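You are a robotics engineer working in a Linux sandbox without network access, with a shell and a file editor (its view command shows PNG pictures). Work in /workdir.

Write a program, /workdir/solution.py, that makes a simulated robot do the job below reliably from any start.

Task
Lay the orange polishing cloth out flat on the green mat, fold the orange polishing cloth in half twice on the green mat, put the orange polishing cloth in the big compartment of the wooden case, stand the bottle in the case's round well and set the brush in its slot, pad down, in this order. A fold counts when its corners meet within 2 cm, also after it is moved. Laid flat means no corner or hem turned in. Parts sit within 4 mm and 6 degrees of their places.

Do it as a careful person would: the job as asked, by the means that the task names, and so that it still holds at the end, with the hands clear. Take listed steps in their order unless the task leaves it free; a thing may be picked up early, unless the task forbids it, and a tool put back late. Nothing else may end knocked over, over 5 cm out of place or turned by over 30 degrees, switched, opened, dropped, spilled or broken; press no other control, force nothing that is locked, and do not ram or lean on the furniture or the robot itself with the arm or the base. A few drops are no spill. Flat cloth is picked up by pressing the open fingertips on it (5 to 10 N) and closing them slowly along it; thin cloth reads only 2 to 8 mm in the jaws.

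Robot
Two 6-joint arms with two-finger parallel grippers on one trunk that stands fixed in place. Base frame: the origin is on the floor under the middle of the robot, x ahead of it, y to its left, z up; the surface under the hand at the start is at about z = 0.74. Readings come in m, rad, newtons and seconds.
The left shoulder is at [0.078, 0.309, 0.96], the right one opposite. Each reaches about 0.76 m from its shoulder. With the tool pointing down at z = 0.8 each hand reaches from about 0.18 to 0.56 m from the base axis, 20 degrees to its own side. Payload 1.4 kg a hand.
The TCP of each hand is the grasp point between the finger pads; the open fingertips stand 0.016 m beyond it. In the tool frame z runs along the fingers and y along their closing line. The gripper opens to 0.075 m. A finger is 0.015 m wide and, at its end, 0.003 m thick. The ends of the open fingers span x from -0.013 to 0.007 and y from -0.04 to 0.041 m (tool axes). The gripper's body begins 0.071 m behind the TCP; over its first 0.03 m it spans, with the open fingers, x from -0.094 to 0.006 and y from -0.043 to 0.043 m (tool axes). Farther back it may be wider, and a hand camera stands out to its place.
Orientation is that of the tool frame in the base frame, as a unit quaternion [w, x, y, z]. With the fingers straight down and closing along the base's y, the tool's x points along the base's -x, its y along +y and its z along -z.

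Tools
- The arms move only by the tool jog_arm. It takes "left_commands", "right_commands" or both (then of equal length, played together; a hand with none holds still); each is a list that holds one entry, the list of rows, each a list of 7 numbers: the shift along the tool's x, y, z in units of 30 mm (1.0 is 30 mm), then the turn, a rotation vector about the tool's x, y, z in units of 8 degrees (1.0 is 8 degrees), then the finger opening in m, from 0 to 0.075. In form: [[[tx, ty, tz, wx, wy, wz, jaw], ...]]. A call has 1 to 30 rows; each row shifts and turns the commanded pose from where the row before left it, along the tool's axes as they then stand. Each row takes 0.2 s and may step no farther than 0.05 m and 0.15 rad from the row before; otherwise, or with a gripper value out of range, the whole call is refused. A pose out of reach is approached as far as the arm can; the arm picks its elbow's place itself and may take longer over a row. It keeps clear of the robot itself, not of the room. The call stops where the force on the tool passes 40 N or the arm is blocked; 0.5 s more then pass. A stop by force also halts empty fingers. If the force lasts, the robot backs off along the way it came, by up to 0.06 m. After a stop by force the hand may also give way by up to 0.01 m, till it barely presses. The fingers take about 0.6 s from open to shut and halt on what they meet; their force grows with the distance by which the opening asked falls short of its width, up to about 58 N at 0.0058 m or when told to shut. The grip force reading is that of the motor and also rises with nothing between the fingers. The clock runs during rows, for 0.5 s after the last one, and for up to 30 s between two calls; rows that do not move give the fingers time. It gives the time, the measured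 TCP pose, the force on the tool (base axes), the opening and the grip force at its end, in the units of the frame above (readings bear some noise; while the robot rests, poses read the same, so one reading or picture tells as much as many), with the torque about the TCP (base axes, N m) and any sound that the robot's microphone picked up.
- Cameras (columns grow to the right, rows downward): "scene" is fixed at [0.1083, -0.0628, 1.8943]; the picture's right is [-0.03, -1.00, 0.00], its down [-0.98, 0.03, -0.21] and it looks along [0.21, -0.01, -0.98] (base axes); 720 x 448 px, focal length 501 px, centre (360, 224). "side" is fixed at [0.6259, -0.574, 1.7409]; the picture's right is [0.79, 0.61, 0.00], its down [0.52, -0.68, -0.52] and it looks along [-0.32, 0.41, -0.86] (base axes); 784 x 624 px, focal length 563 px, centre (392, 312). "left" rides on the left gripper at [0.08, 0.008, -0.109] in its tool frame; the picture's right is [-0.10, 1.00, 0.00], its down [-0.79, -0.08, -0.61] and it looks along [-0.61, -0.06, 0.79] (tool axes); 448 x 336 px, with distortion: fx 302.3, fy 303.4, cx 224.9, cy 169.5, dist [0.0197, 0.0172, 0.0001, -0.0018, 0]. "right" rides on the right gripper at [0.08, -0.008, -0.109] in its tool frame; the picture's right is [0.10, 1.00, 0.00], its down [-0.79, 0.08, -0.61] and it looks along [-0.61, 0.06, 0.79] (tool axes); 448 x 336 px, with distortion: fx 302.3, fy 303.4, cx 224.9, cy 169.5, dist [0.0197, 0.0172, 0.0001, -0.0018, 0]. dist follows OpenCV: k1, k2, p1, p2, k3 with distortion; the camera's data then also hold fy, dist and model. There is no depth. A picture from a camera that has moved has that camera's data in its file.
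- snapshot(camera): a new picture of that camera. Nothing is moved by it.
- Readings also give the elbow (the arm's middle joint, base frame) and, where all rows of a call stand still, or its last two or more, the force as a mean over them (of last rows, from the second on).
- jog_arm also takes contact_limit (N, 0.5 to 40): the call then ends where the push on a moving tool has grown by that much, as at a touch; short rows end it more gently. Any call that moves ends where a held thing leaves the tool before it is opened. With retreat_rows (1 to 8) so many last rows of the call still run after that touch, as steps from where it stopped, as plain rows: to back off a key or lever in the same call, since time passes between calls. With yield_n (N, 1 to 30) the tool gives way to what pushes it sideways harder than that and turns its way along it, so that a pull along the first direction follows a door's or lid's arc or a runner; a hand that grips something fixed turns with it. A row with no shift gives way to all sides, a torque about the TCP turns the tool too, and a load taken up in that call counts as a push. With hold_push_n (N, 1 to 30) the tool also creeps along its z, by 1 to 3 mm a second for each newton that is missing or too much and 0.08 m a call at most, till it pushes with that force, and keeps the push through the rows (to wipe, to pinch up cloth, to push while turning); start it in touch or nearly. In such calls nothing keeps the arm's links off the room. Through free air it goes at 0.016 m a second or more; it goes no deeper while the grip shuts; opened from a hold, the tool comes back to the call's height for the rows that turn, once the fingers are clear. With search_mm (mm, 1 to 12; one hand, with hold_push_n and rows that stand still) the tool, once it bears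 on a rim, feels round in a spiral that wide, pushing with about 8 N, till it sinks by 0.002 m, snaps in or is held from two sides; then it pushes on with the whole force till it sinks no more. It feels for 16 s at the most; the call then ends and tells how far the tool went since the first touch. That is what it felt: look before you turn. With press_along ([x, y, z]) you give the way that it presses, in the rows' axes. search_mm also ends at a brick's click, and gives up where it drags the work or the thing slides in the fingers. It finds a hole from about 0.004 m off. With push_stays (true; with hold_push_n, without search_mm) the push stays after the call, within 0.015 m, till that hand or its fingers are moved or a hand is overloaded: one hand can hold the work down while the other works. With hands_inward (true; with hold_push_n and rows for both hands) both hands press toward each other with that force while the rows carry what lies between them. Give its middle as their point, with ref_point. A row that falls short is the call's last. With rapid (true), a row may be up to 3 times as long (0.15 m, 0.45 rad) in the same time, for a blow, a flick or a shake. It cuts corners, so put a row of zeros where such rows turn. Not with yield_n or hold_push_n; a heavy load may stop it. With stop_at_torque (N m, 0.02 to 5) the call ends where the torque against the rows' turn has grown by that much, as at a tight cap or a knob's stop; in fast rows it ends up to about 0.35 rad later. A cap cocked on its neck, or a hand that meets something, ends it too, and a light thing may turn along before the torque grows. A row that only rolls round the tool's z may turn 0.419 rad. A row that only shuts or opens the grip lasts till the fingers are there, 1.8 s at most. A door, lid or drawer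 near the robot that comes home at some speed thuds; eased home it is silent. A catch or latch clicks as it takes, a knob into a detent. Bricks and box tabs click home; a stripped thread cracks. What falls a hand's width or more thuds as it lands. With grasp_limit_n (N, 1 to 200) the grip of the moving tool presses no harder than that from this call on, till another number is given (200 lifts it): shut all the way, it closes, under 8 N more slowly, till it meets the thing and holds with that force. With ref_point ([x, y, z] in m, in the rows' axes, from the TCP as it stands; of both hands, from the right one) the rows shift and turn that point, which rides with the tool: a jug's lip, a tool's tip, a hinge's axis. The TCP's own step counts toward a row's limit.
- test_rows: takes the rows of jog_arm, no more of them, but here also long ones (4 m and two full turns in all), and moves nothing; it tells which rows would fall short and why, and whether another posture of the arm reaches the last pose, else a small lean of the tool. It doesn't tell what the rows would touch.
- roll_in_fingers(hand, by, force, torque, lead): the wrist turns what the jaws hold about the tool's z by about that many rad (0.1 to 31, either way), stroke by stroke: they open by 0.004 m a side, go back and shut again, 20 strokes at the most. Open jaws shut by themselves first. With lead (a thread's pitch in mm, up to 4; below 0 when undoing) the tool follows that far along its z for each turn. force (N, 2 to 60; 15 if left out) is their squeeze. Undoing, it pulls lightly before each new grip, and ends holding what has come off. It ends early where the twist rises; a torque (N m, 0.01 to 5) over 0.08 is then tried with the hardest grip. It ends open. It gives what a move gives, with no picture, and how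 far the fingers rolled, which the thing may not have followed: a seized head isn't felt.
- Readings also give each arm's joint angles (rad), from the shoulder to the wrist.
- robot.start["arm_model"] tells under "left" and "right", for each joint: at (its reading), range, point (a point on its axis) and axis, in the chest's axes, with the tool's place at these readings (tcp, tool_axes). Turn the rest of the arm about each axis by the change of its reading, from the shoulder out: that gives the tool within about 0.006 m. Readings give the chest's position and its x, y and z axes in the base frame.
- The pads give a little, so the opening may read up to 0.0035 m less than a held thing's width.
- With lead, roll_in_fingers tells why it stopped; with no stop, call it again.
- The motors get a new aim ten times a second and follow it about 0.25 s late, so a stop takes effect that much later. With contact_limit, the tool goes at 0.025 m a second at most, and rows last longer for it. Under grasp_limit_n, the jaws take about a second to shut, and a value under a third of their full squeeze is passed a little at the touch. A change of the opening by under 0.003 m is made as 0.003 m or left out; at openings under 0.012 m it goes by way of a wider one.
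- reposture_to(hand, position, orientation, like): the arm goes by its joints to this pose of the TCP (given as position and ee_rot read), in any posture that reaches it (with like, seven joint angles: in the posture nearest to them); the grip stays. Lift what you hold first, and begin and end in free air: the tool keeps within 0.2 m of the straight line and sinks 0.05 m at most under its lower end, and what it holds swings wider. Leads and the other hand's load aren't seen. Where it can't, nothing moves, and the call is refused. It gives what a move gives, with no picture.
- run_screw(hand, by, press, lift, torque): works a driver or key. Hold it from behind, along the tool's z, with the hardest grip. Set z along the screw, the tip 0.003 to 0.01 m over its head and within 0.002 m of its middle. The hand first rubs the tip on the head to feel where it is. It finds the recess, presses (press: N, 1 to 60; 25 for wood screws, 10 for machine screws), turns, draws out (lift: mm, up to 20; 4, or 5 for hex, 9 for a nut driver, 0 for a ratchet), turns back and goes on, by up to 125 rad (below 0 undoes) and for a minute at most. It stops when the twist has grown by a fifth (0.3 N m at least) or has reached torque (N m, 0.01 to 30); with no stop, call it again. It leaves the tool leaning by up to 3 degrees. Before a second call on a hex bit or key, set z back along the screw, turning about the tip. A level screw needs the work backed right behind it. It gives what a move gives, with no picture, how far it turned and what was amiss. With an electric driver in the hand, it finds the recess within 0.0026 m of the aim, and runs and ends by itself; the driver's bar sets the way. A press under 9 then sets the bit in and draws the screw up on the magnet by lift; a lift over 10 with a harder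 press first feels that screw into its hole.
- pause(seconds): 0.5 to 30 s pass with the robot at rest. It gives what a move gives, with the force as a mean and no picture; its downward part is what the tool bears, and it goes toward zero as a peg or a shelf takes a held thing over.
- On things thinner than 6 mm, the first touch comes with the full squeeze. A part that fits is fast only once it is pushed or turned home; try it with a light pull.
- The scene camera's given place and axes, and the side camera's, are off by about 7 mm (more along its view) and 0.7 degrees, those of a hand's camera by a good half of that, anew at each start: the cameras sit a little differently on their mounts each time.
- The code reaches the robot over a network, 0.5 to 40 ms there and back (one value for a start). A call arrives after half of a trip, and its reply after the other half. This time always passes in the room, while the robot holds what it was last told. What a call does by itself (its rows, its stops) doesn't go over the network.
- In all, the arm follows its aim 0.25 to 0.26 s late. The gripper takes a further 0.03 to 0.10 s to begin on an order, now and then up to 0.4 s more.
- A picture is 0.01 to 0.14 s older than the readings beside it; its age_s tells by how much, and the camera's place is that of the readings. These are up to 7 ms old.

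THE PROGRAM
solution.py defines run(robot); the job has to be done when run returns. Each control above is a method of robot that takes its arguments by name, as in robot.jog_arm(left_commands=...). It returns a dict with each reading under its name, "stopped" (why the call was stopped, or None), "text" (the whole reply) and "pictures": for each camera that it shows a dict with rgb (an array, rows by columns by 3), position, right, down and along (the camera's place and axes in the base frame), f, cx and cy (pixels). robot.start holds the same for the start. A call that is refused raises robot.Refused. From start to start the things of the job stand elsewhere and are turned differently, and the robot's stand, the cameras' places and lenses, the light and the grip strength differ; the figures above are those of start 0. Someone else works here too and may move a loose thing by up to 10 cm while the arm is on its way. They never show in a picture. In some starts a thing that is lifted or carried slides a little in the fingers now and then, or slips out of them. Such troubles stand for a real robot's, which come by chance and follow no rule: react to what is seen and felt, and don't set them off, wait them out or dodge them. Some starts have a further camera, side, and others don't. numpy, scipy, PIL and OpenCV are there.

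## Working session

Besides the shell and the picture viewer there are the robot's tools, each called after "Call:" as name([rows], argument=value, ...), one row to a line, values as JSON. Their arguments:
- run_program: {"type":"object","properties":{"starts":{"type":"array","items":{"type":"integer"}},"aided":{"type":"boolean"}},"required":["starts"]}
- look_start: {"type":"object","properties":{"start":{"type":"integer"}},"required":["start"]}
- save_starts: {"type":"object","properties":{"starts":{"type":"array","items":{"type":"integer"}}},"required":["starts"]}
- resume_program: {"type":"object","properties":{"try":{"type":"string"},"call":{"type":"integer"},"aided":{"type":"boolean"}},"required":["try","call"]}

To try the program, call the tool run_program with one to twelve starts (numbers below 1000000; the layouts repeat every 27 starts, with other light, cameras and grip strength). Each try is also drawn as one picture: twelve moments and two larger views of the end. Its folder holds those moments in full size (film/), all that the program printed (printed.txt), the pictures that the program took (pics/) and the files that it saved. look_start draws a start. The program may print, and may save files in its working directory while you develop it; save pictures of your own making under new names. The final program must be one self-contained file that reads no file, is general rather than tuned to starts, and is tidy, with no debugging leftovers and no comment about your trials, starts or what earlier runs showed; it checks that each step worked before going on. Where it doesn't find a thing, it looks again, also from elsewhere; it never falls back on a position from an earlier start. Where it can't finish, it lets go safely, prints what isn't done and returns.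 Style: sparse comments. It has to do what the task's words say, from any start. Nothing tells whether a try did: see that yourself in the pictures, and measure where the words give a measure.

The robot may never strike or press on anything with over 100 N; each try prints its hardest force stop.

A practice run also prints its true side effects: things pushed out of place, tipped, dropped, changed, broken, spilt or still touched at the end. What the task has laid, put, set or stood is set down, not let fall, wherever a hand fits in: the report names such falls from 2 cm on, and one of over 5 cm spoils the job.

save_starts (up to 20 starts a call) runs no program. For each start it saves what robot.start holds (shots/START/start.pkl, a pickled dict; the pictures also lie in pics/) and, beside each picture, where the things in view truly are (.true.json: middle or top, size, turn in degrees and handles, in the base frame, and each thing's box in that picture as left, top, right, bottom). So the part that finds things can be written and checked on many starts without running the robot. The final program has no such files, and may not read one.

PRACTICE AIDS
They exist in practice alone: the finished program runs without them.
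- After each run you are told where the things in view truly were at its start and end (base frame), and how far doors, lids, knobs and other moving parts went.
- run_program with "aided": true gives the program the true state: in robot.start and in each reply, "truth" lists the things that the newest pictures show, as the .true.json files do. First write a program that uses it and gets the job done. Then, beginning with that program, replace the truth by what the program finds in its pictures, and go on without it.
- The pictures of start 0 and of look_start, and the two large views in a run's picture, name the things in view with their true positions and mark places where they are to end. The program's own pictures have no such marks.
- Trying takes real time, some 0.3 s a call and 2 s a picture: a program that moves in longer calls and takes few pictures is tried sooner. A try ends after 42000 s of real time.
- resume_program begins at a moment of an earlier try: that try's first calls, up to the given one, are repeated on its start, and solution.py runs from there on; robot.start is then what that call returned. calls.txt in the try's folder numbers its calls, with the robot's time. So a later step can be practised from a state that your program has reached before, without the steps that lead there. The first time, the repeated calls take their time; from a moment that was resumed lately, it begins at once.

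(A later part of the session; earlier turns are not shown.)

```bash
cd /workdir && cat src/a_core.py
```

```text
"""Spread, fold and pack the polishing cloth, then stow the bottle and the brush."""
import re
from itertools import chain, product

import cv2
import numpy as np
from scipy import ndimage as ndi
from scipy.spatial import ConvexHull
from scipy.spatial.transform import Rotation

TABLE = 0.74
MAT_HALF = np.array([0.15, 0.18])
OPEN = 0.075
TIP = 0.016
UP = np.array([0.0, 0.0, 1.0])
DOWN = np.diag([-1.0, 1.0, -1.0])


class Failed(Exception):
    pass


class Setback(Failed):
    """A step went wrong in a way that another try may mend."""


def must(done, what="a move was cut short"):
    if not done:
        raise Setback(what)


# ---------------------------------------------------------------- geometry

def rot(v):
    return cv2.Rodrigues(np.array(v, float))[0]


def rotvec(R):
    return Rotation.from_matrix(R).as_rotvec()


def norm(v):
    return float(np.linalg.norm(v))


def unit(v):
    v = np.asarray(v, float)
    return v / (np.linalg.norm(v, axis=-1, keepdims=True) + 1e-12)


def heading(v):
    return float(np.arctan2(v[1], v[0]))


def way(angle):
    return np.array([np.cos(angle), np.sin(angle)])


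def wrap(angle, period=2 * np.pi):
    return (angle + period / 2) % period - period / 2


def at(xy, height=0.0):
    return np.array([xy[0], xy[1], TABLE + height])


def tool(yaw, tilt=0.0, lean=0.0):
    """Fingers down, closing across `yaw`; tilt swings them towards `yaw`, lean to its left."""
    return rot([0, 0, yaw]) @ rot([lean, 0, 0]) @ rot([0, -tilt, 0]) @ DOWN


def blend(a, b, t):
    return a[0] + (b[0] - a[0]) * t, a[1] @ rot(rotvec(a[1].T @ b[1]) * t)


class View:
    """A picture with the pose of its camera."""

    def __init__(self, pic):
        self.rgb = np.asarray(pic["rgb"])
        self.pos = np.array(pic["position"], float)
        axes = np.array([pic["right"], pic["down"], pic["along"]], float).T
        self.R = Rotation.from_matrix(axes).as_matrix()
        self.K = np.array([[pic["f"], 0, pic["cx"] - 0.5],
                           [0, pic.get("fy", pic["f"]), pic["cy"] - 0.5], [0, 0, 1]], float)
        self.dist = np.array(pic.get("dist", np.zeros(5)), float)
        self.hidden = np.zeros(self.rgb.shape[:2], np.uint8)

    def hide(self, points):
        hull = cv2.convexHull(np.round(self.project(points)).astype(np.int32))
        cv2.fillConvexPoly(self.hidden, hull, 1)
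        cv2.polylines(self.hidden, [hull], True, 1, 4)

    def tones(self, pixels):
        tones = chroma(self.rgb, 0.6 * pixels) * np.float32([2, 1.5, 1])
        return np.where(self.hidden[..., None], np.nan, tones)

    def rays(self, uv):
        uv = np.asarray(uv, float).reshape(-1, 1, 2)
        flat = cv2.undistortPoints(uv, self.K, self.dist).reshape(-1, 2)
        return unit(np.c_[flat, np.ones(len(flat))])

    def hit(self, uv, height=0.0):
        d = self.rays(uv) @ self.R.T
        return self.pos + d * ((TABLE + height - self.pos[2]) / np.minimum(d[:, 2], -1e-3))[:, None]

    def project(self, points):
        c = (np.asarray(points, float) - self.pos) @ self.R
        z = np.maximum(c[..., 2], 1e-3)
        x, y = np.clip(c[..., 0] / z, -3, 3), np.clip(c[..., 1] / z, -3, 3)
        k1, k2, p1, p2, k3 = self.dist
        r2 = np.minimum(x * x + y * y, 1.5)
        gain = 1 + r2 * (k1 + r2 * (k2 + r2 * k3))
        u = x * gain + 2 * p1 * x * y + p2 * (r2 + 2 * x * x)
        v = y * gain + p1 * (r2 + 2 * y * y) + 2 * p2 * x * y
        uv = np.stack([u * self.K[0, 0] + self.K[0, 2], v * self.K[1, 1] + self.K[1, 2]], -1)
        uv[c[..., 2] < 1e-3] = -1e4
        return uv

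    def sample(self, image, points, fill=0.0):
        """Values of `image` where these 3-D points (a 2-D array of them) appear."""
        uv = self.project(points).astype(np.float32)
        return cv2.remap(image.astype(np.float32), uv[..., 0], uv[..., 1], cv2.INTER_LINEAR,
                         borderValue=(fill,) * 4)


class Grid:
    """A square raster on the table: rows run along x, columns along y."""

    def __init__(self, centre, half, step):
        self.step = step
        self.origin = np.array(centre[:2], float) - half
        n = int(round(2 * half / step)) + 1
        self.xy = self.origin + np.stack(np.mgrid[:n, :n], -1) * step

    def points(self, height=0.0):
        return np.dstack([self.xy, np.full(self.xy.shape[:2], TABLE + height)])

    def cell(self, xy):
        return (np.asarray(xy, float)[..., :2] - self.origin) / self.step

    def value(self, image, xy):
        c = self.cell(xy)
        flat = ndi.map_coordinates(image.astype(np.float32), c.reshape(-1, 2).T, order=1)
        return flat.reshape(c.shape[:-1])


# ---------------------------------------------------------------- arms

REST = np.array([0, 0, np.pi / 2, np.pi / 2, np.pi / 2, 0])
LOW = np.array([-2.58, -1.53, 0.50, -1.535, 0.035, -2.059])
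HIGH = np.array([2.58, 2.05, 3.05, 1.535, 3.106, 2.059])
WRIST = np.array([-0.044, 0, -0.1663])
FINGERTIPS = np.array([[0.0056, -0.0396, TIP], [0.0056, 0.0396, TIP]])
FINGER = [np.array([(x, y, z) for z, low, high, thick in part for x in (low, high) for y in (0, thick)]) for part in (
    ((TIP, -0.013, 0.007, 0.004), (-0.005, -0.02, 0.008, 0.008)),
    ((-0.005, -0.02, 0.008, 0.008), (-0.07, -0.04, 0.02, 0.03)))]
SAG = np.radians([0, 0.033, 0.06, 0.22, 0.2, 0])
STIFFNESS = np.array([80, 80, 80, 10, 10, 10])
PLAY = np.radians([0, 0, 0, 0.08, 0.14, 0])
# base shift and tilt, six joint zeros, camera shift and turn
PRIOR = np.array([0.014, 0.012, 0.003, 0.004, 0.014, 0.012, 0.008, 0.01, 0.035, 0.025, 0.06,
                  0.006, 0.004, 0.007, 0.007, 0.005, 0.005])


class Arm:
    """Kinematics of one arm, as read from the motors and as calibrated against the mat."""

    def __init__(self, side, start):
        self.side = side
        self.sign = s = 1 if side == "left" else -1
        self.base = np.array([0.06, 0.3 * s])
        self.pivots = np.array([[0.06, 0, 0.9191], [0.08, 0, 0.96], [0.08, 0, 1.224], [0.325, 0, 1.284],
                                [0.3645, 0, 1.21], [0.325, 0, 1.1747]]) + [0, 0.3 * s, 0]
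        self.axes = np.array([[0, 0, -s], [0, 1, 0], [0, 1, 0], [0, 1, 0], [s, 0, 0], [0, 0, s]], float)
        self.rest_tcp = np.array([0.281, 0.3 * s, 1.0437])
        self.lens = np.array([0.0802, 0.0078, -0.1102] if s > 0 else [0.0792, -0.0067, -0.1089])
        self.lens_axes = rot(np.radians([-28.45, -31.36, 91.71] if s > 0 else [-30.55, -27.72, 81.04]))
        self.error = np.zeros(len(PRIOR))
        self.jaw = OPEN
        self.holding = 0.0
        self.body = 0.0
        self.read(start)
        self.command = self.reading

    def read(self, reply):
        w, x, y, z = reply[self.side + "_ee_rot"]
        self.reading = (np.array(reply[self.side + "_position"], float),
                        Rotation.from_quat([x, y, z, w]).as_matrix())
        self.q = np.array(reply[self.side + "_joint angles"], float)[[0, 1, 3, 4, 5, 6]]
        self.width = reply[self.side + "_grip_width"]
        self.grip = reply[self.side + "_grasp_force"]
        self.force = np.array(reply.get(self.side + "_mean force", reply[self.side + "_wrist_force"]), float)

    def chain(self, q, R=np.eye(3), t=np.zeros(3)):
        pivots, axes = np.zeros((6, 3)), np.zeros((6, 3))
        for i, (o, a) in enumerate(zip(self.pivots, self.axes)):
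            pivots[i], axes[i] = R @ o + t, R @ a
            turn = rot(a * (q[i] - REST[i]))
            R, t = R @ turn, t + R @ (o - turn @ o)
        return (R @ self.rest_tcp + t, R @ DOWN), pivots, axes

    def joints(self, pose):
        """Joint angles for a pose, and how far (rad) they stay inside their ranges."""
        p, R = pose
        w = p + R @ WRIST - [*self.base, 0.96]
        yaw = np.arctan2(w[1], w[0])
        M = rot([0, 0, -yaw]) @ R @ DOWN
        pitch, swing = np.arctan2(M[0, 2], M[2, 2]), np.arcsin(np.clip(-M[1, 2], -1, 1))
        roll = np.arctan2(M[1, 0], M[1, 1])
        r, z = np.hypot(w[0], w[1]) - 0.02 + 0.074 * np.sin(pitch), w[2] + 0.074 * np.cos(pitch)
        upper, fore = 0.264, np.hypot(0.245, 0.06)
        c = (r * r + z * z - upper ** 2 - fore ** 2) / (2 * upper * fore)
        bend = np.arccos(np.clip(c, -1, 1))
        shoulder = np.arctan2(r, z) - np.arctan2(fore * np.sin(bend), upper + fore * np.cos(bend))
        elbow = bend - np.arctan2(0.245, 0.06)
        s = self.sign
        q = np.array([-s * yaw, shoulder, elbow, pitch - shoulder - elbow, s * swing, s * roll]) + REST
        return q, min(((q - LOW) * [1, 1, 0.4, 1, 1, 1]).min(), (HIGH - q).min()) - 10 * max(c - 1, 0)

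    def true_chain(self, q):
        (p, R), o, a = self.chain(q)
        wrist = p + R @ WRIST
        masses = np.array([1.2, 1.0, 0.45, 0.4, 0.35, 0.75])
        centres = np.array([(o[1] + o[2]) / 2, (o[2] + o[3]) / 2, o[3], (o[3] + wrist) / 2, wrist,
                            p + R @ [-0.035, 0, -0.09]])
        load = np.zeros(6)
        for i, first in ((1, 0), (2, 1), (3, 3), (4, 4)):
            arm = masses[first:] @ (centres[first:] - o[i])
            load[i] = 9.81 * (a[i, 1] * arm[0] - a[i, 0] * arm[1])
        e = self.error
        tilt = rot([e[3], e[4], 0])
        q = q + e[5:11] + SAG * load + PLAY * np.tanh(load / 0.1)
        return self.chain(q, tilt, e[:3] + self.pivots[0] - tilt @ self.pivots[0])

    def true(self, pose):
        """Where the tool really is when the motors read `pose`."""
        q = self.joints(pose)[0]
        (p0, R0), (p1, R1) = self.chain(q)[0], self.true_chain(q)[0]
        return p1 + pose[0] - p0, R1 @ rot(rotvec(R0.T @ pose[1]))

    def nominal(self, pose):
        guess = pose
        for _ in range(3):
            p, R = self.true(guess)
            guess = guess[0] + pose[0] - p, rot(rotvec(pose[1] @ R.T @ guess[1]))
        return guess

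    def margin(self, pose):
        rough = self.joints(pose)[1]
        return self.joints(self.nominal(pose))[1] if -0.3 < rough < 0.35 else rough

    @property
    def pose(self):
        return self.true(self.reading)

    @property
    def aim(self):
        return self.true(self.command)

    def pressing(self, pose, newtons, point=(0, 0, TIP)):
        """The command under which this point of the tool at `pose` bears straight down with this force."""
        q = self.joints(self.nominal(pose))[0]
        (p, R), o, a = self.chain(q)
        return self.chain(q - newtons * np.cross(a, p + R @ point - o)[:, 2] / STIFFNESS)[0]

    def bearing(self, xy):
        return heading(np.asarray(xy)[:2] - self.base)

    def camera(self, pose):
        e = self.error
        return pose[0] + pose[1] @ (self.lens + e[11:14]), pose[1] @ self.lens_axes @ rot(e[14:])

    def place(self, view):
        """Gives a hand picture the true pose of its camera."""
        if not hasattr(view, "reading"):
            R = view.R @ self.lens_axes.T
            view.reading = (view.pos - R @ self.lens, R)
        view.tool = self.true(view.reading)
        view.pos, view.R = self.camera(view.tool)
        return view

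    def calibrate(self, views, mat):
        edges = [(v, v.rays(uv)) for v in views for uv in [mat_edge(v)] if len(uv) > 10]
        tips = find_fingertips(views)
        if len(edges) < 4:
            return False
        loose = np.linalg.inv(np.diag(np.repeat([0.0004, 0.0012], 3) ** 2))
        for k in range(12):
            H, g = np.diag(1 / PRIOR ** 2), -self.error / PRIOR ** 2
            misses = []
            for view, rays in edges:
                self.place(view)
                r, J = mat.misfit(view.pos, view.R, rays)
                misses.append(np.abs(r))
                _, o, a = self.true_chain(self.joints(view.reading)[0])
                o, a = np.vstack([o[0], o[0], o]), np.vstack([np.eye(3)[:2], a])
                T = np.zeros((6, len(PRIOR)))
                T[:3, :3], T[:3, 3:11], T[3:, 3:11] = np.eye(3), np.cross(a, view.pos - o).T, a.T
                T[:3, 11:14], T[3:, 14:] = view.tool[1], view.R
                Jw = J / (1.44 * (1 + (r / max(1.0, 30 * 0.5 ** k)) ** 2))[:, None]
                keep = T.T @ loose @ np.linalg.inv(loose + J.T @ Jw)
                H += keep @ J.T @ Jw @ T
                g -= keep @ Jw.T @ r
            for tip, ray in zip(FINGERTIPS, tips):
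                axes = self.lens_axes @ rot(self.error[14:])
                c = axes.T @ (tip - self.lens - self.error[11:14])
                P = np.array([[1, 0, -c[0] / c[2]], [0, 1, -c[1] / c[2]]]) / c[2] / 0.0018
                J = np.zeros((2, len(PRIOR)))
                J[:, 11:14], J[:, 14:] = -P @ axes.T, P @ np.cross(np.eye(3), c)
                r = (c[:2] / c[2] - ray[:2] / ray[2]) / 0.0018
                w = 1 / (1 + (norm(r) / max(4.0, 100 * 0.5 ** k)) ** 2)
                H += w * J.T @ J
                g -= w * J.T @ r
            self.error = self.error + np.linalg.solve(H, g)
        for view in views:
            self.place(view)
        self.fit = np.median(np.concatenate(misses))
        return self.fit < 0.8


def find_fingertips(views):
    light = np.median([v.rgb.astype(np.float32).sum(2) for v in views], 0)
    found = []
    for left in (90, 250):
        patch = light[85:190, left:left + 110]
        dark = cv2.resize(patch, None, fx=4, fy=4) < np.percentile(patch, [3, 60]).mean()
        v, u = np.nonzero(largest(dark))
        top = v < v.min() + 6
        found.append([(u[top].mean() + 0.5) / 4 - 0.5 + left, v.min() / 4 + 84.5])
    return views[0].rays(found)


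def largest(mask):
    labels, count = ndi.label(mask)
    return labels == np.argmax(np.bincount(labels[mask])) if count else mask


# ---------------------------------------------------------------- the mat

def greenness(rgb, blur=0.8):
    im = cv2.GaussianBlur(rgb.astype(np.float32), (0, 0), blur)
    light = im.sum(2) + 10
    green = (im[..., 1] - im[..., 0]) / light
    return green, light, (green > 0.03) & (im[..., 1] > im[..., 2]) & (light > 120)


def chroma(rgb, blur=0.7):
    """Redness, yellowness and brightness, all as logarithms."""
    log = np.log(cv2.GaussianBlur(rgb.astype(np.float32), (0, 0), blur) + 4)
    return np.dstack([log[..., 0] - log[..., 1], log[..., 1] - log[..., 2], log[..., 0]])


def mat_edge(view):
    """Sub-pixel points where the mat meets the bare table."""
    green, light, mask = greenness(view.rgb)
    mask = cv2.morphologyEx(mask.astype(np.uint8), cv2.MORPH_OPEN, np.ones((3, 3), np.uint8))
    steps = np.arange(-5, 5.01, 0.5)
    found = [np.zeros((0, 2))]
    for c in cv2.findContours(mask, cv2.RETR_EXTERNAL, cv2.CHAIN_APPROX_NONE)[0]:
        if cv2.contourArea(c) < 300:
            continue
        c = c[:, 0].astype(float)
        t = unit(np.roll(c, -4, 0) - np.roll(c, 4, 0))
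        out = np.c_[-t[:, 1], t[:, 0]]
        P = c[:, None] + out[:, None] * steps[:, None]
        G, L = (ndi.map_coordinates(a, [P[..., 1], P[..., 0]], order=1) for a in (green, light))
        good = (G[:, 0] > 0.05) & (G[:, -1] < -0.04) & (G[:, -1] > -0.19) & (L.min(1) > 0.65 * L[:, 0])
        D = G * L
        f = (D - D[:, -1:]) / (D[:, :1] - D[:, -1:] + 1e-6)
        i, n = np.maximum(np.argmax(f < 0.5, 1), 1), np.arange(len(c))
        k = steps[i - 1] + 0.5 * (f[n, i - 1] - 0.5) / (f[n, i - 1] - f[n, i] + 1e-6)
        found.append((c + out * k[:, None])[good][::3])
    return np.vstack(found)


class Mat:
    """The mat is the common reference of all cameras and both arms."""

    def __init__(self, centre, yaw):
        self.centre, self.yaw = np.array(centre, float), yaw
        self.R = rot([0, 0, yaw])

    def point(self, x, y):
        return self.centre + self.R[:2, :2] @ [x, y]

    def local(self, xy):
        return (np.asarray(xy)[..., :2] - self.centre) @ self.R[:2, :2]

    def misfit(self, pos, R, rays):
        """Miss of each ray from the nearest edge, in pixels, and its slope by a twist of the camera."""
        d = rays @ R.T
        P = pos + d * ((TABLE - pos[2]) / np.minimum(d[:, 2], -1e-3))[:, None]
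        local = self.local(P)
        over = np.abs(local) - MAT_HALF
        axis, n = np.argmax(over, 1), np.arange(len(P))
        out, along = self.R.T[axis] * np.sign(local[n, axis])[:, None], self.R.T[1 - axis]
        m = np.cross(P - out * over[n, axis][:, None] - pos, along)
        far = np.linalg.norm(m, axis=1, keepdims=True)
        scale = 302 * np.sign((m * out).sum(1))[:, None]
        return (m * d * scale / far).sum(1), np.c_[np.cross(d, along), np.cross(d, m)] * scale / far

    def table_colour(self, views):
        grid = Grid(self.centre, 0.3, 0.004)
        over = (np.abs(self.local(grid.xy)) - MAT_HALF).max(-1)
        ring = (over > 0.015) & (over < 0.08) & (self.local(grid.xy)[..., 0] > -0.1)
        seen = np.vstack([v.sample(chroma(v.rgb), grid.points(), np.nan)[ring] for v in views])
        seen = seen[np.isfinite(seen[:, 0])]
        return np.median(seen[(seen[:, 0] > 0.08) & (seen[:, 0] < 0.42) & (seen[:, 2] > 4.3)], 0)

    def table_edge(self, views):
        """The x of the table's near edge: where the colour of the bare strip before the mat ends."""
        xs = -MAT_HALF[0] - np.arange(0.012, 0.12, 0.001)
        points = np.array([[at(self.point(x, y)) for y in np.arange(-0.25, 0.2, 0.005)] for x in xs])
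        found = []
        for view in views:
            tones = view.sample(chroma(view.rgb), points)
            bare = np.abs(tones[0] - self.table_colour([view])).sum(-1) < 0.5
            found += list(xs[np.argmax(np.abs(tones - tones[0]).sum(-1) > 0.45, 0)][bare])
        return float(np.median(found))

    def align(self, view):
        """Corrects the pose of a fixed camera."""
        rays = view.rays(mat_edge(view))
        if len(rays) < 30:
            return
        pos, R, x = view.pos, view.R, np.zeros(6)
        sigma = np.repeat([0.012, 0.012], 3)
        for k in range(10):
            r, J = self.misfit(pos + x[:3], rot(x[3:]) @ R, rays)
            Jw = J / (0.3 * (1 + (r / max(0.4, 10 * 0.5 ** k)) ** 2))[:, None]
            x -= np.linalg.solve(J.T @ Jw + np.diag(1 / sigma ** 2), Jw.T @ r + x / sigma ** 2)
        view.pos, view.R = pos + x[:3], rot(x[3:]) @ R


def find_mat(views):
    fits = []
    for view in views:
        grid = Grid([0.5, 0.0], 0.6, 0.004)
        seen = largest(ndi.binary_opening(view.sample(greenness(view.rgb)[2], grid.points()) > 0.5))
        if seen.sum() * grid.step ** 2 < 0.5 * 4 * MAT_HALF.prod():
            continue
        centre, size, angle = cv2.minAreaRect(grid.xy[seen].astype(np.float32))
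        if np.abs(np.sort(size) - 2 * MAT_HALF).max() < 0.025:
            yaw = np.radians(angle) + (np.pi / 2 if size[0] > size[1] else 0)
            fits.append([*centre, wrap(yaw, np.pi)])
    if fits:
        x, y, yaw = np.mean(fits, 0)
        return Mat([x, y], yaw)
    return None


# ---------------------------------------------------------------- motion

class Rig:
    """Both arms and all cameras, in the frame that the mat defines."""

    def __init__(self, robot):
        self.robot = robot
        self.left, self.right = self.arms = [Arm(side, robot.start) for side in ("left", "right")]
        self.fixed = {name: None for name in ("scene", "side") if name in robot.start["pictures"]}
        self.mat = self.edge = self.case = None
        self.wood = {}
        self.obstacles = []

    def other(self, arm):
        return self.left if arm is self.right else self.right

    def send(self, plan, **options):
        """Plays lists of (nominal pose, jaw); returns whether all of it was carried out."""
        steps = [{arm: own[min(i, len(own) - 1)] for arm, own in plan.items()}
                 for i in range(max(len(own) for own in plan.values()))]
        resumed = 0
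        while steps:
            rows, reached = {arm: [] for arm in plan}, []
            done = 0
            while done < len(steps) and len(reached) < 30:
                parts = 1
                for arm, ((p, R), _) in steps[done].items():
                    p0, R0 = arm.command
                    parts = max(parts, np.ceil(max(norm(p - p0) / 0.048, norm(rotvec(R0.T @ R)) / 0.145)))
                for arm, (pose, arm.jaw) in steps[done].items():
                    (p0, R0), (p, R) = arm.command, blend(arm.command, pose, 1 / parts)
                    row = np.r_[R0.T @ (p - p0) / 0.03, np.degrees(rotvec(R0.T @ R)) / 8]
                    rows[arm].append([*np.where(np.abs(row) < 1e-6, 0, row).tolist(), float(arm.jaw)])
                    arm.command = p, R
                reached.append(done)
                done += parts == 1
            reply = self.robot.jog_arm(**{arm.side + "_commands": [rows[arm]] for arm in plan}, **options)
            self.text = reply["text"]  # DEV
            short = bool(reply["stopped"]) or "out of reach" in reply["text"]
            for arm in self.arms:
                arm.read(reply)
                if arm in plan and short:
                    arm.command = arm.reading
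            for arm in self.arms:
                if arm.holding and arm.width < arm.holding:
                    arm.holding = 0.0
                    raise Setback("the %s hand lost its hold" % arm.side)
            if short:
                row = re.search(r"row (\d+)", str(reply["stopped"]))
                resumed += 1
                if "left the tool" not in str(reply["stopped"]) or resumed > 3:
                    return False
                done = reached[min(int(row.group(1)) if row else 1, len(reached)) - 1]
            steps = steps[done:]
        return True

    def move(self, goals, speed=0.2, jaw=None, rest=0, **options):
        """Takes each arm through its list of true poses, all in step, on straight lines."""
        goals = {arm: [poses] if isinstance(poses, tuple) else poses for arm, poses in goals.items()}
        plan = {arm: [] for arm in goals}
        last = {arm: arm.aim for arm in goals}
        for i in range(max(len(poses) for poses in goals.values())):
            ends = {arm: poses[min(i, len(poses) - 1)] for arm, poses in goals.items()}
            count = max(max(norm(ends[a][0] - last[a][0]) / (0.2 * min(speed, 0.21)),
                            norm(rotvec(last[a][1].T @ ends[a][1])) / min(0.125, speed)) for a in goals)
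            count = max(1, int(np.ceil(count)))
            for arm in goals:
                width = arm.jaw if jaw is None else jaw
                plan[arm] += [(arm.nominal(blend(last[arm], ends[arm], (k + 1) / count)), width)
                              for k in range(count)]
            last = ends
        for steps in plan.values():
            steps += steps[-1:] * rest
        return self.send(plan, **options)

    def swing(self, goals, jaw=None, rest=1):
        """Like move, but through free air by the joints, so that no pose on the way is out of reach."""
        spans = {arm: (arm.joints(arm.command)[0], arm.joints(arm.nominal(pose))[0]) for arm, pose in goals.items()}
        count = 1
        for arm, (q0, q1) in spans.items():
            poses = [arm.chain(q0 + (q1 - q0) * t)[0] for t in np.linspace(0, 1, 9)]
            for (p0, R0), (p1, R1) in zip(poses, poses[1:]):
                count = max(count, int(np.ceil(8 * max(norm(p1 - p0) / 0.045, norm(rotvec(R0.T @ R1)) / 0.14))))
        plan = {}
        for arm, (q0, q1) in spans.items():
            q1 = np.clip(q1, LOW + 0.02, HIGH - 0.02)
            plan[arm] = [(arm.chain(q0 + (q1 - q0) * min(k + 1, count) / count)[0], arm.jaw if jaw is None else jaw)
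                         for k in range(count + rest)]
        return self.send(plan)

    def grip(self, arms, jaw, rows=1, **options):
        return self.send({arm: [(arm.command, arm.jaw + (jaw - arm.jaw) * (k + 1) / rows) for k in range(rows)]
                          for arm in arms}, **options)

    def look(self, camera):
        name = camera.side if isinstance(camera, Arm) else camera
        view = View(self.robot.snapshot(camera=name)["pictures"][name])
        view.wood = self.wood.get(name)
        if isinstance(camera, Arm):
            camera.place(view)
            view.hidden[262:, 70:] = 1
            for side, part in product((1, -1), FINGER):
                view.hide(view.tool[0] + ((part + [0, camera.width / 2, 0]) * [1, side, 1]) @ view.tool[1].T)
        elif self.fixed[name] is not None:
            view.pos, view.R = self.fixed[name]
        return view

    def overview(self):
        return [self.look(name) for name in self.fixed]

    def home(self, arm):
        return np.array([0.27, 0.42 * arm.sign, 0.98]), tool(0.45 * arm.sign, 0.1)

    def park(self, *arms):
        self.swing({arm: self.home(arm) for arm in arms or self.arms})

    def survey_poses(self, arm, count):
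        """Well spread poses from which the hand camera sees the edges of the mat."""
        options = []
        for yaw, tilt, lean, far in product(np.linspace(-1.2, 1.2, 9), np.linspace(-0.4, 0.5, 6),
                                            (-0.35, 0, 0.35), (0.33, 0.40, 0.47)):
            R = tool(arm.bearing(self.mat.centre) + yaw, tilt, lean)
            sight = R @ unit([-0.4, 0, 0.9])
            p = at(self.mat.centre) - far * sight - R @ arm.lens
            q, margin = arm.joints((p, R))
            if margin > 0.1 and sight[2] < -0.6 and p[2] > 0.9 and p[0] > 0.24 and p[1] * arm.sign > -0.14:
                options.append((q * [2, 1.5, 1.5, 1, 1.5, 0.7], (p, R)))
        chosen = [min(options, key=lambda o: o[0][5])]
        while len(chosen) < count:
            chosen.append(max(options, key=lambda o: min(norm(o[0] - c[0]) for c in chosen)))
        return [pose for _, pose in sorted(chosen, key=lambda o: o[0][5])]

    def calibrate(self):
        self.park()
        views = self.overview()
        self.mat = find_mat(views)
        for name, view in zip(self.fixed, views):
            self.mat.align(view)
            self.fixed[name] = view.pos, view.R
            self.wood[name] = self.mat.table_colour([view])
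        self.edge = self.mat.table_edge(views)
        for arm in self.arms:
            views = []
            for count in (8, 13):
                for pose in self.survey_poses(arm, count):
                    self.swing({arm: pose})
                    views.append(self.look(arm))
                if arm.calibrate(views, self.mat):
                    break
            else:
                raise Failed("the %s hand's camera does not agree with the mat" % arm.side)
            self.wood[arm.side] = self.mat.table_colour(views)
            self.park(arm)
```

```bash
cd /workdir && cat src/b_hands.py src/c_see.py
```

```text
# ---------------------------------------------------------------- fingertips on the table

POINT = np.array([0.005, 0, TIP])
HULL = np.array([[0.115, 0.03, -0.085], [0.115, -0.03, -0.085], [-0.094, 0.043, -0.071],
                 [-0.094, -0.043, -0.071], [0.006, 0.043, -0.071], [0.006, -0.043, -0.071]])
BALLS = np.array([[-0.01, 0, -0.035, 0.028], [-0.045, 0, -0.1, 0.055], [-0.045, 0, -0.165, 0.067],
                  [-0.05, 0, -0.23, 0.065], [0.085, 0, -0.11, 0.035]])
ROLL = 1.8
GAP = 0.046
LIGHT = 0.3


def tipped(xy, height, R):
    """The pose that puts the fingertips at this place."""
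    return at(xy, height) - R @ POINT, R


def tip(arm):
    p, R = arm.pose
    return p + R @ POINT - at([0, 0])


def facing(R):
    """The yaw of an orientation, whatever its lean."""
    axis = np.cross(R[:, 2], -UP)
    upright = rot(unit(axis) * np.arctan2(norm(axis), -R[2, 2])) @ R
    return heading(-upright[:, 0])


def clear(rig, pose):
    """Whether the gripper's body and camera keep off the table, the things on it and the trunk."""
    p, R = pose
    hull = p + HULL @ R.T - at([0, 0])
    floor = np.zeros(len(hull))
    for centre, half, top in rig.obstacles:
        floor = np.where((np.abs(hull[:, :2] - centre) < half + 0.02).all(1), np.maximum(floor, top), floor)
    wrist, lens = p + R @ WRIST, p + R @ BALLS[4, :3]
    return ((hull[:, 2] - floor).min() > 0.008 and (wrist[0] > 0.22 or wrist[2] > 1.03)
            and (lens[0] > 0.2 or lens[2] > 0.93 or abs(lens[1]) > 0.38))


def apart(poses):
    """The gap between the two hands."""
    sets = []
    for arm, (p, R) in poses.items():
        pivots = arm.chain(arm.joints((p, R))[0])[1]
        sets.append((np.vstack([p + BALLS[:, :3] @ R.T, pivots[3], (pivots[2] + pivots[3]) / 2]),
                     np.r_[BALLS[:, 3], 0.053, 0.045]))
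    (a, ra), (b, rb) = sets
    return (np.linalg.norm(a[:, None] - b, axis=2) - ra[:, None] - rb).min()


def rollable(arm, xy, yaw):
    return arm.bearing(xy) + np.clip(wrap(yaw - arm.bearing(xy)), -ROLL, ROLL)


def reach(rig, arm, xy, height, yaw, least=0.0, skew=0.0):
    """Fingertips at this place, leaning by `least` or as much more as is needed; `skew` keeps the wrist to its side."""
    out = arm.bearing(xy) - arm.sign * skew
    axis = np.array([np.sin(out), -np.cos(out), 0])
    upright, best = tool(rollable(arm, xy, yaw)), None
    for tilt in np.r_[np.arange(least, 1.45, 0.04), np.arange(least - 0.04, -0.6, -0.04)]:
        pose = tipped(xy, height, rot(tilt * axis) @ upright)
        margin = arm.margin(pose) if clear(rig, pose) else -9
        if margin > 0.12:
            return pose
        if best is None or margin > best[0]:
            best = margin, pose
    return best[1]


def carry(rig, paths, speed=0.2, least=0.3, skew=0.0, **options):
    """Takes fingertips through waypoints (x, y, height, yaw); `least` and `skew` hold for both hands, or come in pairs."""
    least, skew = (dict(zip(rig.arms, np.broadcast_to(value, 2))) for value in (least, skew))
    last = {arm: np.r_[arm.aim[0] + arm.aim[1] @ POINT - at([0, 0]), facing(arm.aim[1])] for arm in paths}
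    tilt = {arm: np.arccos(min(1, -arm.aim[1][2, 2])) for arm in paths}
    goals = {arm: [] for arm in paths}
    for i in range(max(len(path) for path in paths.values())):
        ends = {arm: np.array(path[min(i, len(path) - 1)], float) for arm, path in paths.items()}
        for arm in paths:
            for w in (last[arm], ends[arm]):
                w[3] = rollable(arm, w, w[3])
        count = max(max(norm(ends[a][:3] - last[a][:3]) / (0.2 * speed), abs(ends[a][3] - last[a][3]) / 0.11)
                    for a in paths)
        count = max(1, int(np.ceil(count)))
        for arm, k in product(paths, range(count)):
            w = last[arm] + (ends[arm] - last[arm]) * (k + 1) / count
            tilt[arm] += np.clip(least[arm] - tilt[arm], -0.07, 0.07)
            goals[arm].append(reach(rig, arm, w[:2], w[2], w[3], tilt[arm], skew[arm]))
        last = ends
    return rig.move(goals, speed=0.21, **options)


def pinch_tool(rig, arm, xy, ridge, slack=0.7, least=0.0, beside=None, flips=(0, np.pi)):
    """An orientation that sets both fingertips down, about `ridge` running between them, or None."""
    out, other = arm.bearing(xy), rig.other(arm)
    options = product(flips, np.linspace(-slack, slack, 2 * int(slack / 0.1) + 1), np.arange(least, 0.66, 0.05))
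    options = sorted(options, key=lambda o: 2 * abs(o[1]) + 1.2 * o[2] + 0.3 * abs(wrap(ridge + o[0] + o[1] - out)))
    for (margin, room), (flip, turn, tilt) in product(((0.1, 0.04), (0.1, 0.015), (0.04, 0.015)), options):
        yaw = ridge + flip + turn
        if abs(wrap(yaw - out)) < ROLL + 0.15 * (len(flips) == 1):
            R = tool(yaw, tilt * np.sign(np.cos(yaw - out)))
            low = tipped(xy, 0, R)
            if (arm.margin(low) > margin and arm.margin(tipped(xy, 0.03, R)) > margin - 0.02 and clear(rig, low)
                    and apart({arm: low, other: beside or other.aim}) > room):
                return R
    return None


def hover(rig, places, gap, height=0.07):
    """Holds each hand over its place so that its camera has the place in sight."""
    poses = {}
    for arm, (xy, R) in places.items():
        sight = R @ unit([-0.36, 0, 1])
        p = at(xy) - R @ arm.lens
        poses[arm] = p + sight * (TABLE + height - (p + R @ POINT)[2]) / sight[2], R
        if arm.margin(poses[arm]) < 0.02 or not clear(rig, poses[arm]):
            poses[arm] = reach(rig, arm, xy, height, facing(R), np.arccos(min(1, -R[2, 2])))
    return rig.swing(poses, jaw=gap)


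def pinch(rig, places, gap=GAP, push=6.0, floor=0.0, ease=0.0):
    """Each arm presses its open fingertips on the cloth at its (xy, orientation) and shuts them.
    At the opening `ease` they stop pressing: the ridge then stands, and stays in their middle."""
    def bear(steps):
        rig.send({arm: [(arm.pressing(tipped(xy, floor, R), force), jaw) for force, jaw in steps]
                  for arm, (xy, R) in places.items()})

    down = {arm: [tipped(xy, floor + h, R) for h in (0.03, 0.008)] for arm, (xy, R) in places.items()}
    if not rig.move(down, speed=0.12, jaw=gap):
        return None
    bear([(force, gap) for force in np.linspace(0, push, 4)])
    if ease:
        bear([(push, jaw) for jaw in np.linspace(gap, ease, int((gap - ease) / 0.005) + 1)[1:]] + [(LIGHT, ease)] * 3)
        bear([(LIGHT, jaw) for jaw in np.linspace(ease, 0, 5)[1:]])
    else:
        rig.grip(list(places), 0, 4)
    rig.move({arm: tipped(xy, floor + 0.015, R) for arm, (xy, R) in places.items()}, speed=0.1)
    return all([clasps(arm) for arm in places])


def clasps(arm):
    """Whether there is cloth in the shut jaws; if so, each move from now on watches that it stays."""
    arm.holding = 0.0007 if arm.width > 0.0007 else 0.0
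    return bool(arm.holding)


def unclasp(rig, arms, gap):
    for arm in arms:
        arm.holding = 0.0
    rig.grip(arms, gap, 2)


def back_off(rig, arms):
    """Draws each hand back along its fingers and up."""
    poses = {arm: arm.aim for arm in arms if tip(arm)[2] < 0.13}
    if poses:
        rig.swing({arm: (p - 0.04 * R[:, 2] + UP * max(0.01, 0.06 - tip(arm)[2]), R) for arm, (p, R) in poses.items()})


def let_go(rig, arms, gap=0.025):
    unclasp(rig, arms, gap)
    back_off(rig, arms)


def iron(rig, places, gap=GAP + 0.004, shift=(0, 0), push=2.5):
    """Undoes a pinch: the fingertips bear lightly on the cloth and spread it as they open."""
    rig.move({arm: tipped(xy, 0.006, R) for arm, (xy, R) in places.items()}, speed=0.1)
    for arm in places:
        arm.holding = 0.0
    rig.send({arm: [(arm.pressing(tipped(xy + t * np.array(shift), 0, R), push), t * gap)
                    for t in (0, 0, 0.25, 0.5, 0.75, 1, 1)] for arm, (xy, R) in places.items()})
    rig.move({arm: [tipped(xy + shift, h, R) for h in (0.01, 0.04)] for arm, (xy, R) in places.items()}, speed=0.12)


def stroke(rig, strokes):
    """Each arm sets its shut fingertips on the cloth and drags it along its (from, to, force)."""
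    tools = {}
    for arm, (start, end, _) in strokes.items():
        far = max(start, end, key=lambda xy: norm(xy - arm.base))
        yaw = arm.bearing(far) - 1.5 * arm.sign * (norm(far - arm.base) > 0.57)
        tools[arm] = reach(rig, arm, far, 0.01, yaw, 0.3)[1]
    rig.swing({arm: reach(rig, arm, strokes[arm][0], 0.06, facing(R), np.arccos(-R[2, 2]))
               for arm, R in tools.items()}, jaw=0)
    rig.move({arm: [tipped(strokes[arm][0], h, R) for h in (0.03, 0.006)] for arm, R in tools.items()}, speed=0.12)
    count = 1 + int(max(norm(end - start) for start, end, _ in strokes.values()) / 0.01)
    shares = np.r_[0, 0, np.arange(1, count + 1) / count, 1]
    rig.send({arm: [(arm.pressing(tipped(start + (end - start) * t, 0, tools[arm]), push), 0) for t in shares]
              for arm, (start, end, push) in strokes.items()})
    rig.move({arm: [tipped(strokes[arm][1], h, R) for h in (0.01, 0.03)] for arm, R in tools.items()}, speed=0.12)
    rig.park()


# ---------------------------------------------------------------- seeing the cloth

SIDE = 0.25
FLAT, STRIP, SQUARE = (SIDE, SIDE), (SIDE, SIDE / 2), (SIDE / 2, SIDE / 2)


def grow(mask, size):
    return cv2.dilate(mask.astype(np.uint8), np.ones((size, size), np.uint8)) > 0


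def cloth_pixels(view, dimmest=-1.2):
    """Masks of the cloth and of the bare table or mat; everything else hides the table."""
    red, yellow, light = np.moveaxis(chroma(view.rgb) - view.wood, -1, 0)
    cloth = (red > 0.09 + 0.3 * np.maximum(yellow, 0)) & (light > dimmest)
    mat = red < -0.42
    border = grow(cloth, 5) & grow(mat, 5)
    cloth |= border & (red > -0.1) & (yellow > -0.25) & ~grow(~cloth & ~border & (np.abs(red) < 0.1), 3)
    bare = (mat | border | (np.abs(red - 0.3 * yellow) < 0.1) & (yellow > -0.17) & (light > -1.1)) & ~cloth
    return cloth & (view.hidden == 0), bare & (view.hidden == 0)


class Corner:
    """A bend of the outline, with straight lines fitted to both its sides."""

    def __init__(self, shape, index):
        ring, step = shape.ring, shape.spacing
        self.index = index
        self.sides, self.lengths, lines, rough, known = [], [], [], [], []
        for sense in (1, -1):
            run = (index + sense * np.arange(int(0.27 / step))) % len(ring)
            near = slice(int(0.007 / step), int(0.034 / step))
            mean, along = fit_line(ring[run[near]])
            lines.append((mean, along))
            rough.append(np.std(cross(along, ring[run[near]] - mean)))
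            known.append(shape.sure[run[:near.stop]].mean())
            length = 0.034
            while length < 0.26 and shape.sure[run[int(length / step)]]:
                points = ring[run[near.start:int((length + 0.008) / step)]]
                mean, along = fit_line(points)
                if np.abs(cross(along, points - mean)).max() > 0.002 + 0.015 * length:
                    break
                length += 0.008
            self.sides.append(lines[-1][1])
            self.lengths.append(length)
        (p, u), (q, v) = lines
        self.angle = np.arccos(np.clip(u @ v, -1, 1))
        self.xy = p + u * cross(q - p, v) / cross(u, v) if abs(cross(u, v)) > 0.3 else ring[index]
        self.inward = unit(u + v)
        self.blunt = np.linalg.norm(ring - self.xy, axis=1).min()
        self.rough, self.known = max(rough), min(known)
        self.cost = ((self.angle - np.pi / 2) / 0.17) ** 2 + (self.blunt / (0.001 + shape.grain)) ** 2
        self.cost += (self.rough / 0.0007) ** 2 + 10 * (1 - self.known) + sum(0.03 / n for n in self.lengths)


def cross(a, b):
    return a[..., 0] * b[..., 1] - a[..., 1] * b[..., 0]


def fit_line(points):
    mean = points.mean(0)
    along = np.linalg.svd(points - mean, full_matrices=False)[2][0]
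    return mean, along * np.sign(along @ (points[-1] - points[0]) + 1e-12)


class Shape:
    """The cloth's outline on the table, as these views show it."""

    def __init__(self, views, grid, hidden=(), height=0.001, dimmest=-1.2):
        self.grid, points = grid, grid.points(height)
        seen, free = [], []
        for view in views:
            cloth, bare = cloth_pixels(view, dimmest)
            seen.append(view.sample(cv2.GaussianBlur(cloth.astype(np.float32), (0, 0), 0.6), points))
            free.append(view.sample(cv2.GaussianBlur(bare.astype(np.float32), (0, 0), 0.6), points))
        self.grain = min(norm(v.pos - points[len(points) // 2, len(points) // 2]) / v.K[0, 0] for v in views)
        self.bare = np.max(free, 0) > 0.5
        mask = (np.max(seen, 0) > 0.5) & ~self.bare
        for centre, half, _ in hidden:
            mask &= (np.abs(grid.xy - centre) > half).any(-1)
        self.mask = ndi.binary_fill_holes(largest(ndi.binary_opening(mask, iterations=1)))
        self.area = self.mask.sum() * grid.step ** 2
        self.corners = []
        if self.area < 0.001:
            return
        self.centre = grid.xy[self.mask].mean(0)
        ring = cv2.findContours(self.mask.astype(np.uint8), cv2.RETR_EXTERNAL, cv2.CHAIN_APPROX_NONE)[0][0][:, 0, ::-1]
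        ring = ndi.gaussian_filter1d(grid.origin + ring * grid.step, 1.0, axis=0, mode="wrap")
        run = np.r_[0, np.cumsum(np.linalg.norm(np.roll(ring, -1, 0) - ring, axis=1))]
        self.spacing = 0.001
        even = np.arange(0, run[-1], self.spacing)
        ring = np.stack([np.interp(even, run, np.r_[c, c[0]]) for c in ring.T], 1)
        self.ring = ring = ring if cross(ring, np.roll(ring, -1, 0)).sum() > 0 else ring[::-1]
        along = unit(np.roll(ring, -8, 0) - np.roll(ring, 8, 0))
        self.inward = np.c_[-along[:, 1], along[:, 0]]
        self.sure = grid.value(self.bare, ring - self.inward * (0.002 + 1.5 * self.grain)) > 0.5
        ahead, behind = unit(np.roll(ring, -18, 0) - ring), unit(ring - np.roll(ring, 18, 0))
        bend = np.arctan2(cross(behind, ahead), (behind * ahead).sum(1))
        peaks = np.nonzero((bend > 0.6) & (bend == ndi.maximum_filter1d(bend, 25, mode="wrap")))[0]
        self.corners = sorted((Corner(self, i) for i in peaks), key=lambda c: c.cost)

    def box(self):
        """The four outermost points, by their signs along x and y, and how far the outline strays from their sides."""
        yaw = wrap(np.radians(cv2.minAreaRect(self.ring.astype(np.float32))[2]), np.pi / 2)
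        keys = (1, 1), (-1, 1), (-1, -1), (1, -1)
        points = np.array([self.ring[np.argmax(self.ring @ way(yaw + heading(key)))] for key in keys])
        outside = cross(self.ring[:, None] - points, unit(np.roll(points, -1, 0) - points)).max(1)
        return dict(zip(keys, points)), np.abs(outside).max()

    def misfit(self, size, curl=0.0):
        """The pose of the rectangle of this size that fits best, and the outline's greatest distance from it.
        Corners that curl up look short, so they get this allowance."""
        centre, half = self.centre, np.array(size) / 2
        yaw = wrap(np.radians(cv2.minAreaRect(self.ring.astype(np.float32))[2]), np.pi / 2)
        for _ in range(4):
            axes = rot([0, 0, yaw])[:2, :2]
            local = (self.ring - centre) @ axes
            over = np.abs(local) - half
            out = axes.T[np.argmax(over, 1)] * np.sign(local[np.arange(len(local)), np.argmax(over, 1)])[:, None]
            step = np.linalg.lstsq(np.c_[out, cross(self.ring - centre, out)], over.max(1), rcond=None)[0]
            centre, yaw = centre + step[:2], yaw + step[2]
        blunt = [np.linalg.norm(local - half * key, axis=1).min() - self.grain for key in product((-1, 1), repeat=2)]
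        stray = np.abs(over.max(1)) - curl * (over.min(1) > -0.03)
        return centre, yaw, max(stray.max(), max(blunt) - curl)

    def fits(self, size, within):
        return self.area > 0.7 * size[0] * size[1] and self.misfit(size)[2] < within
```

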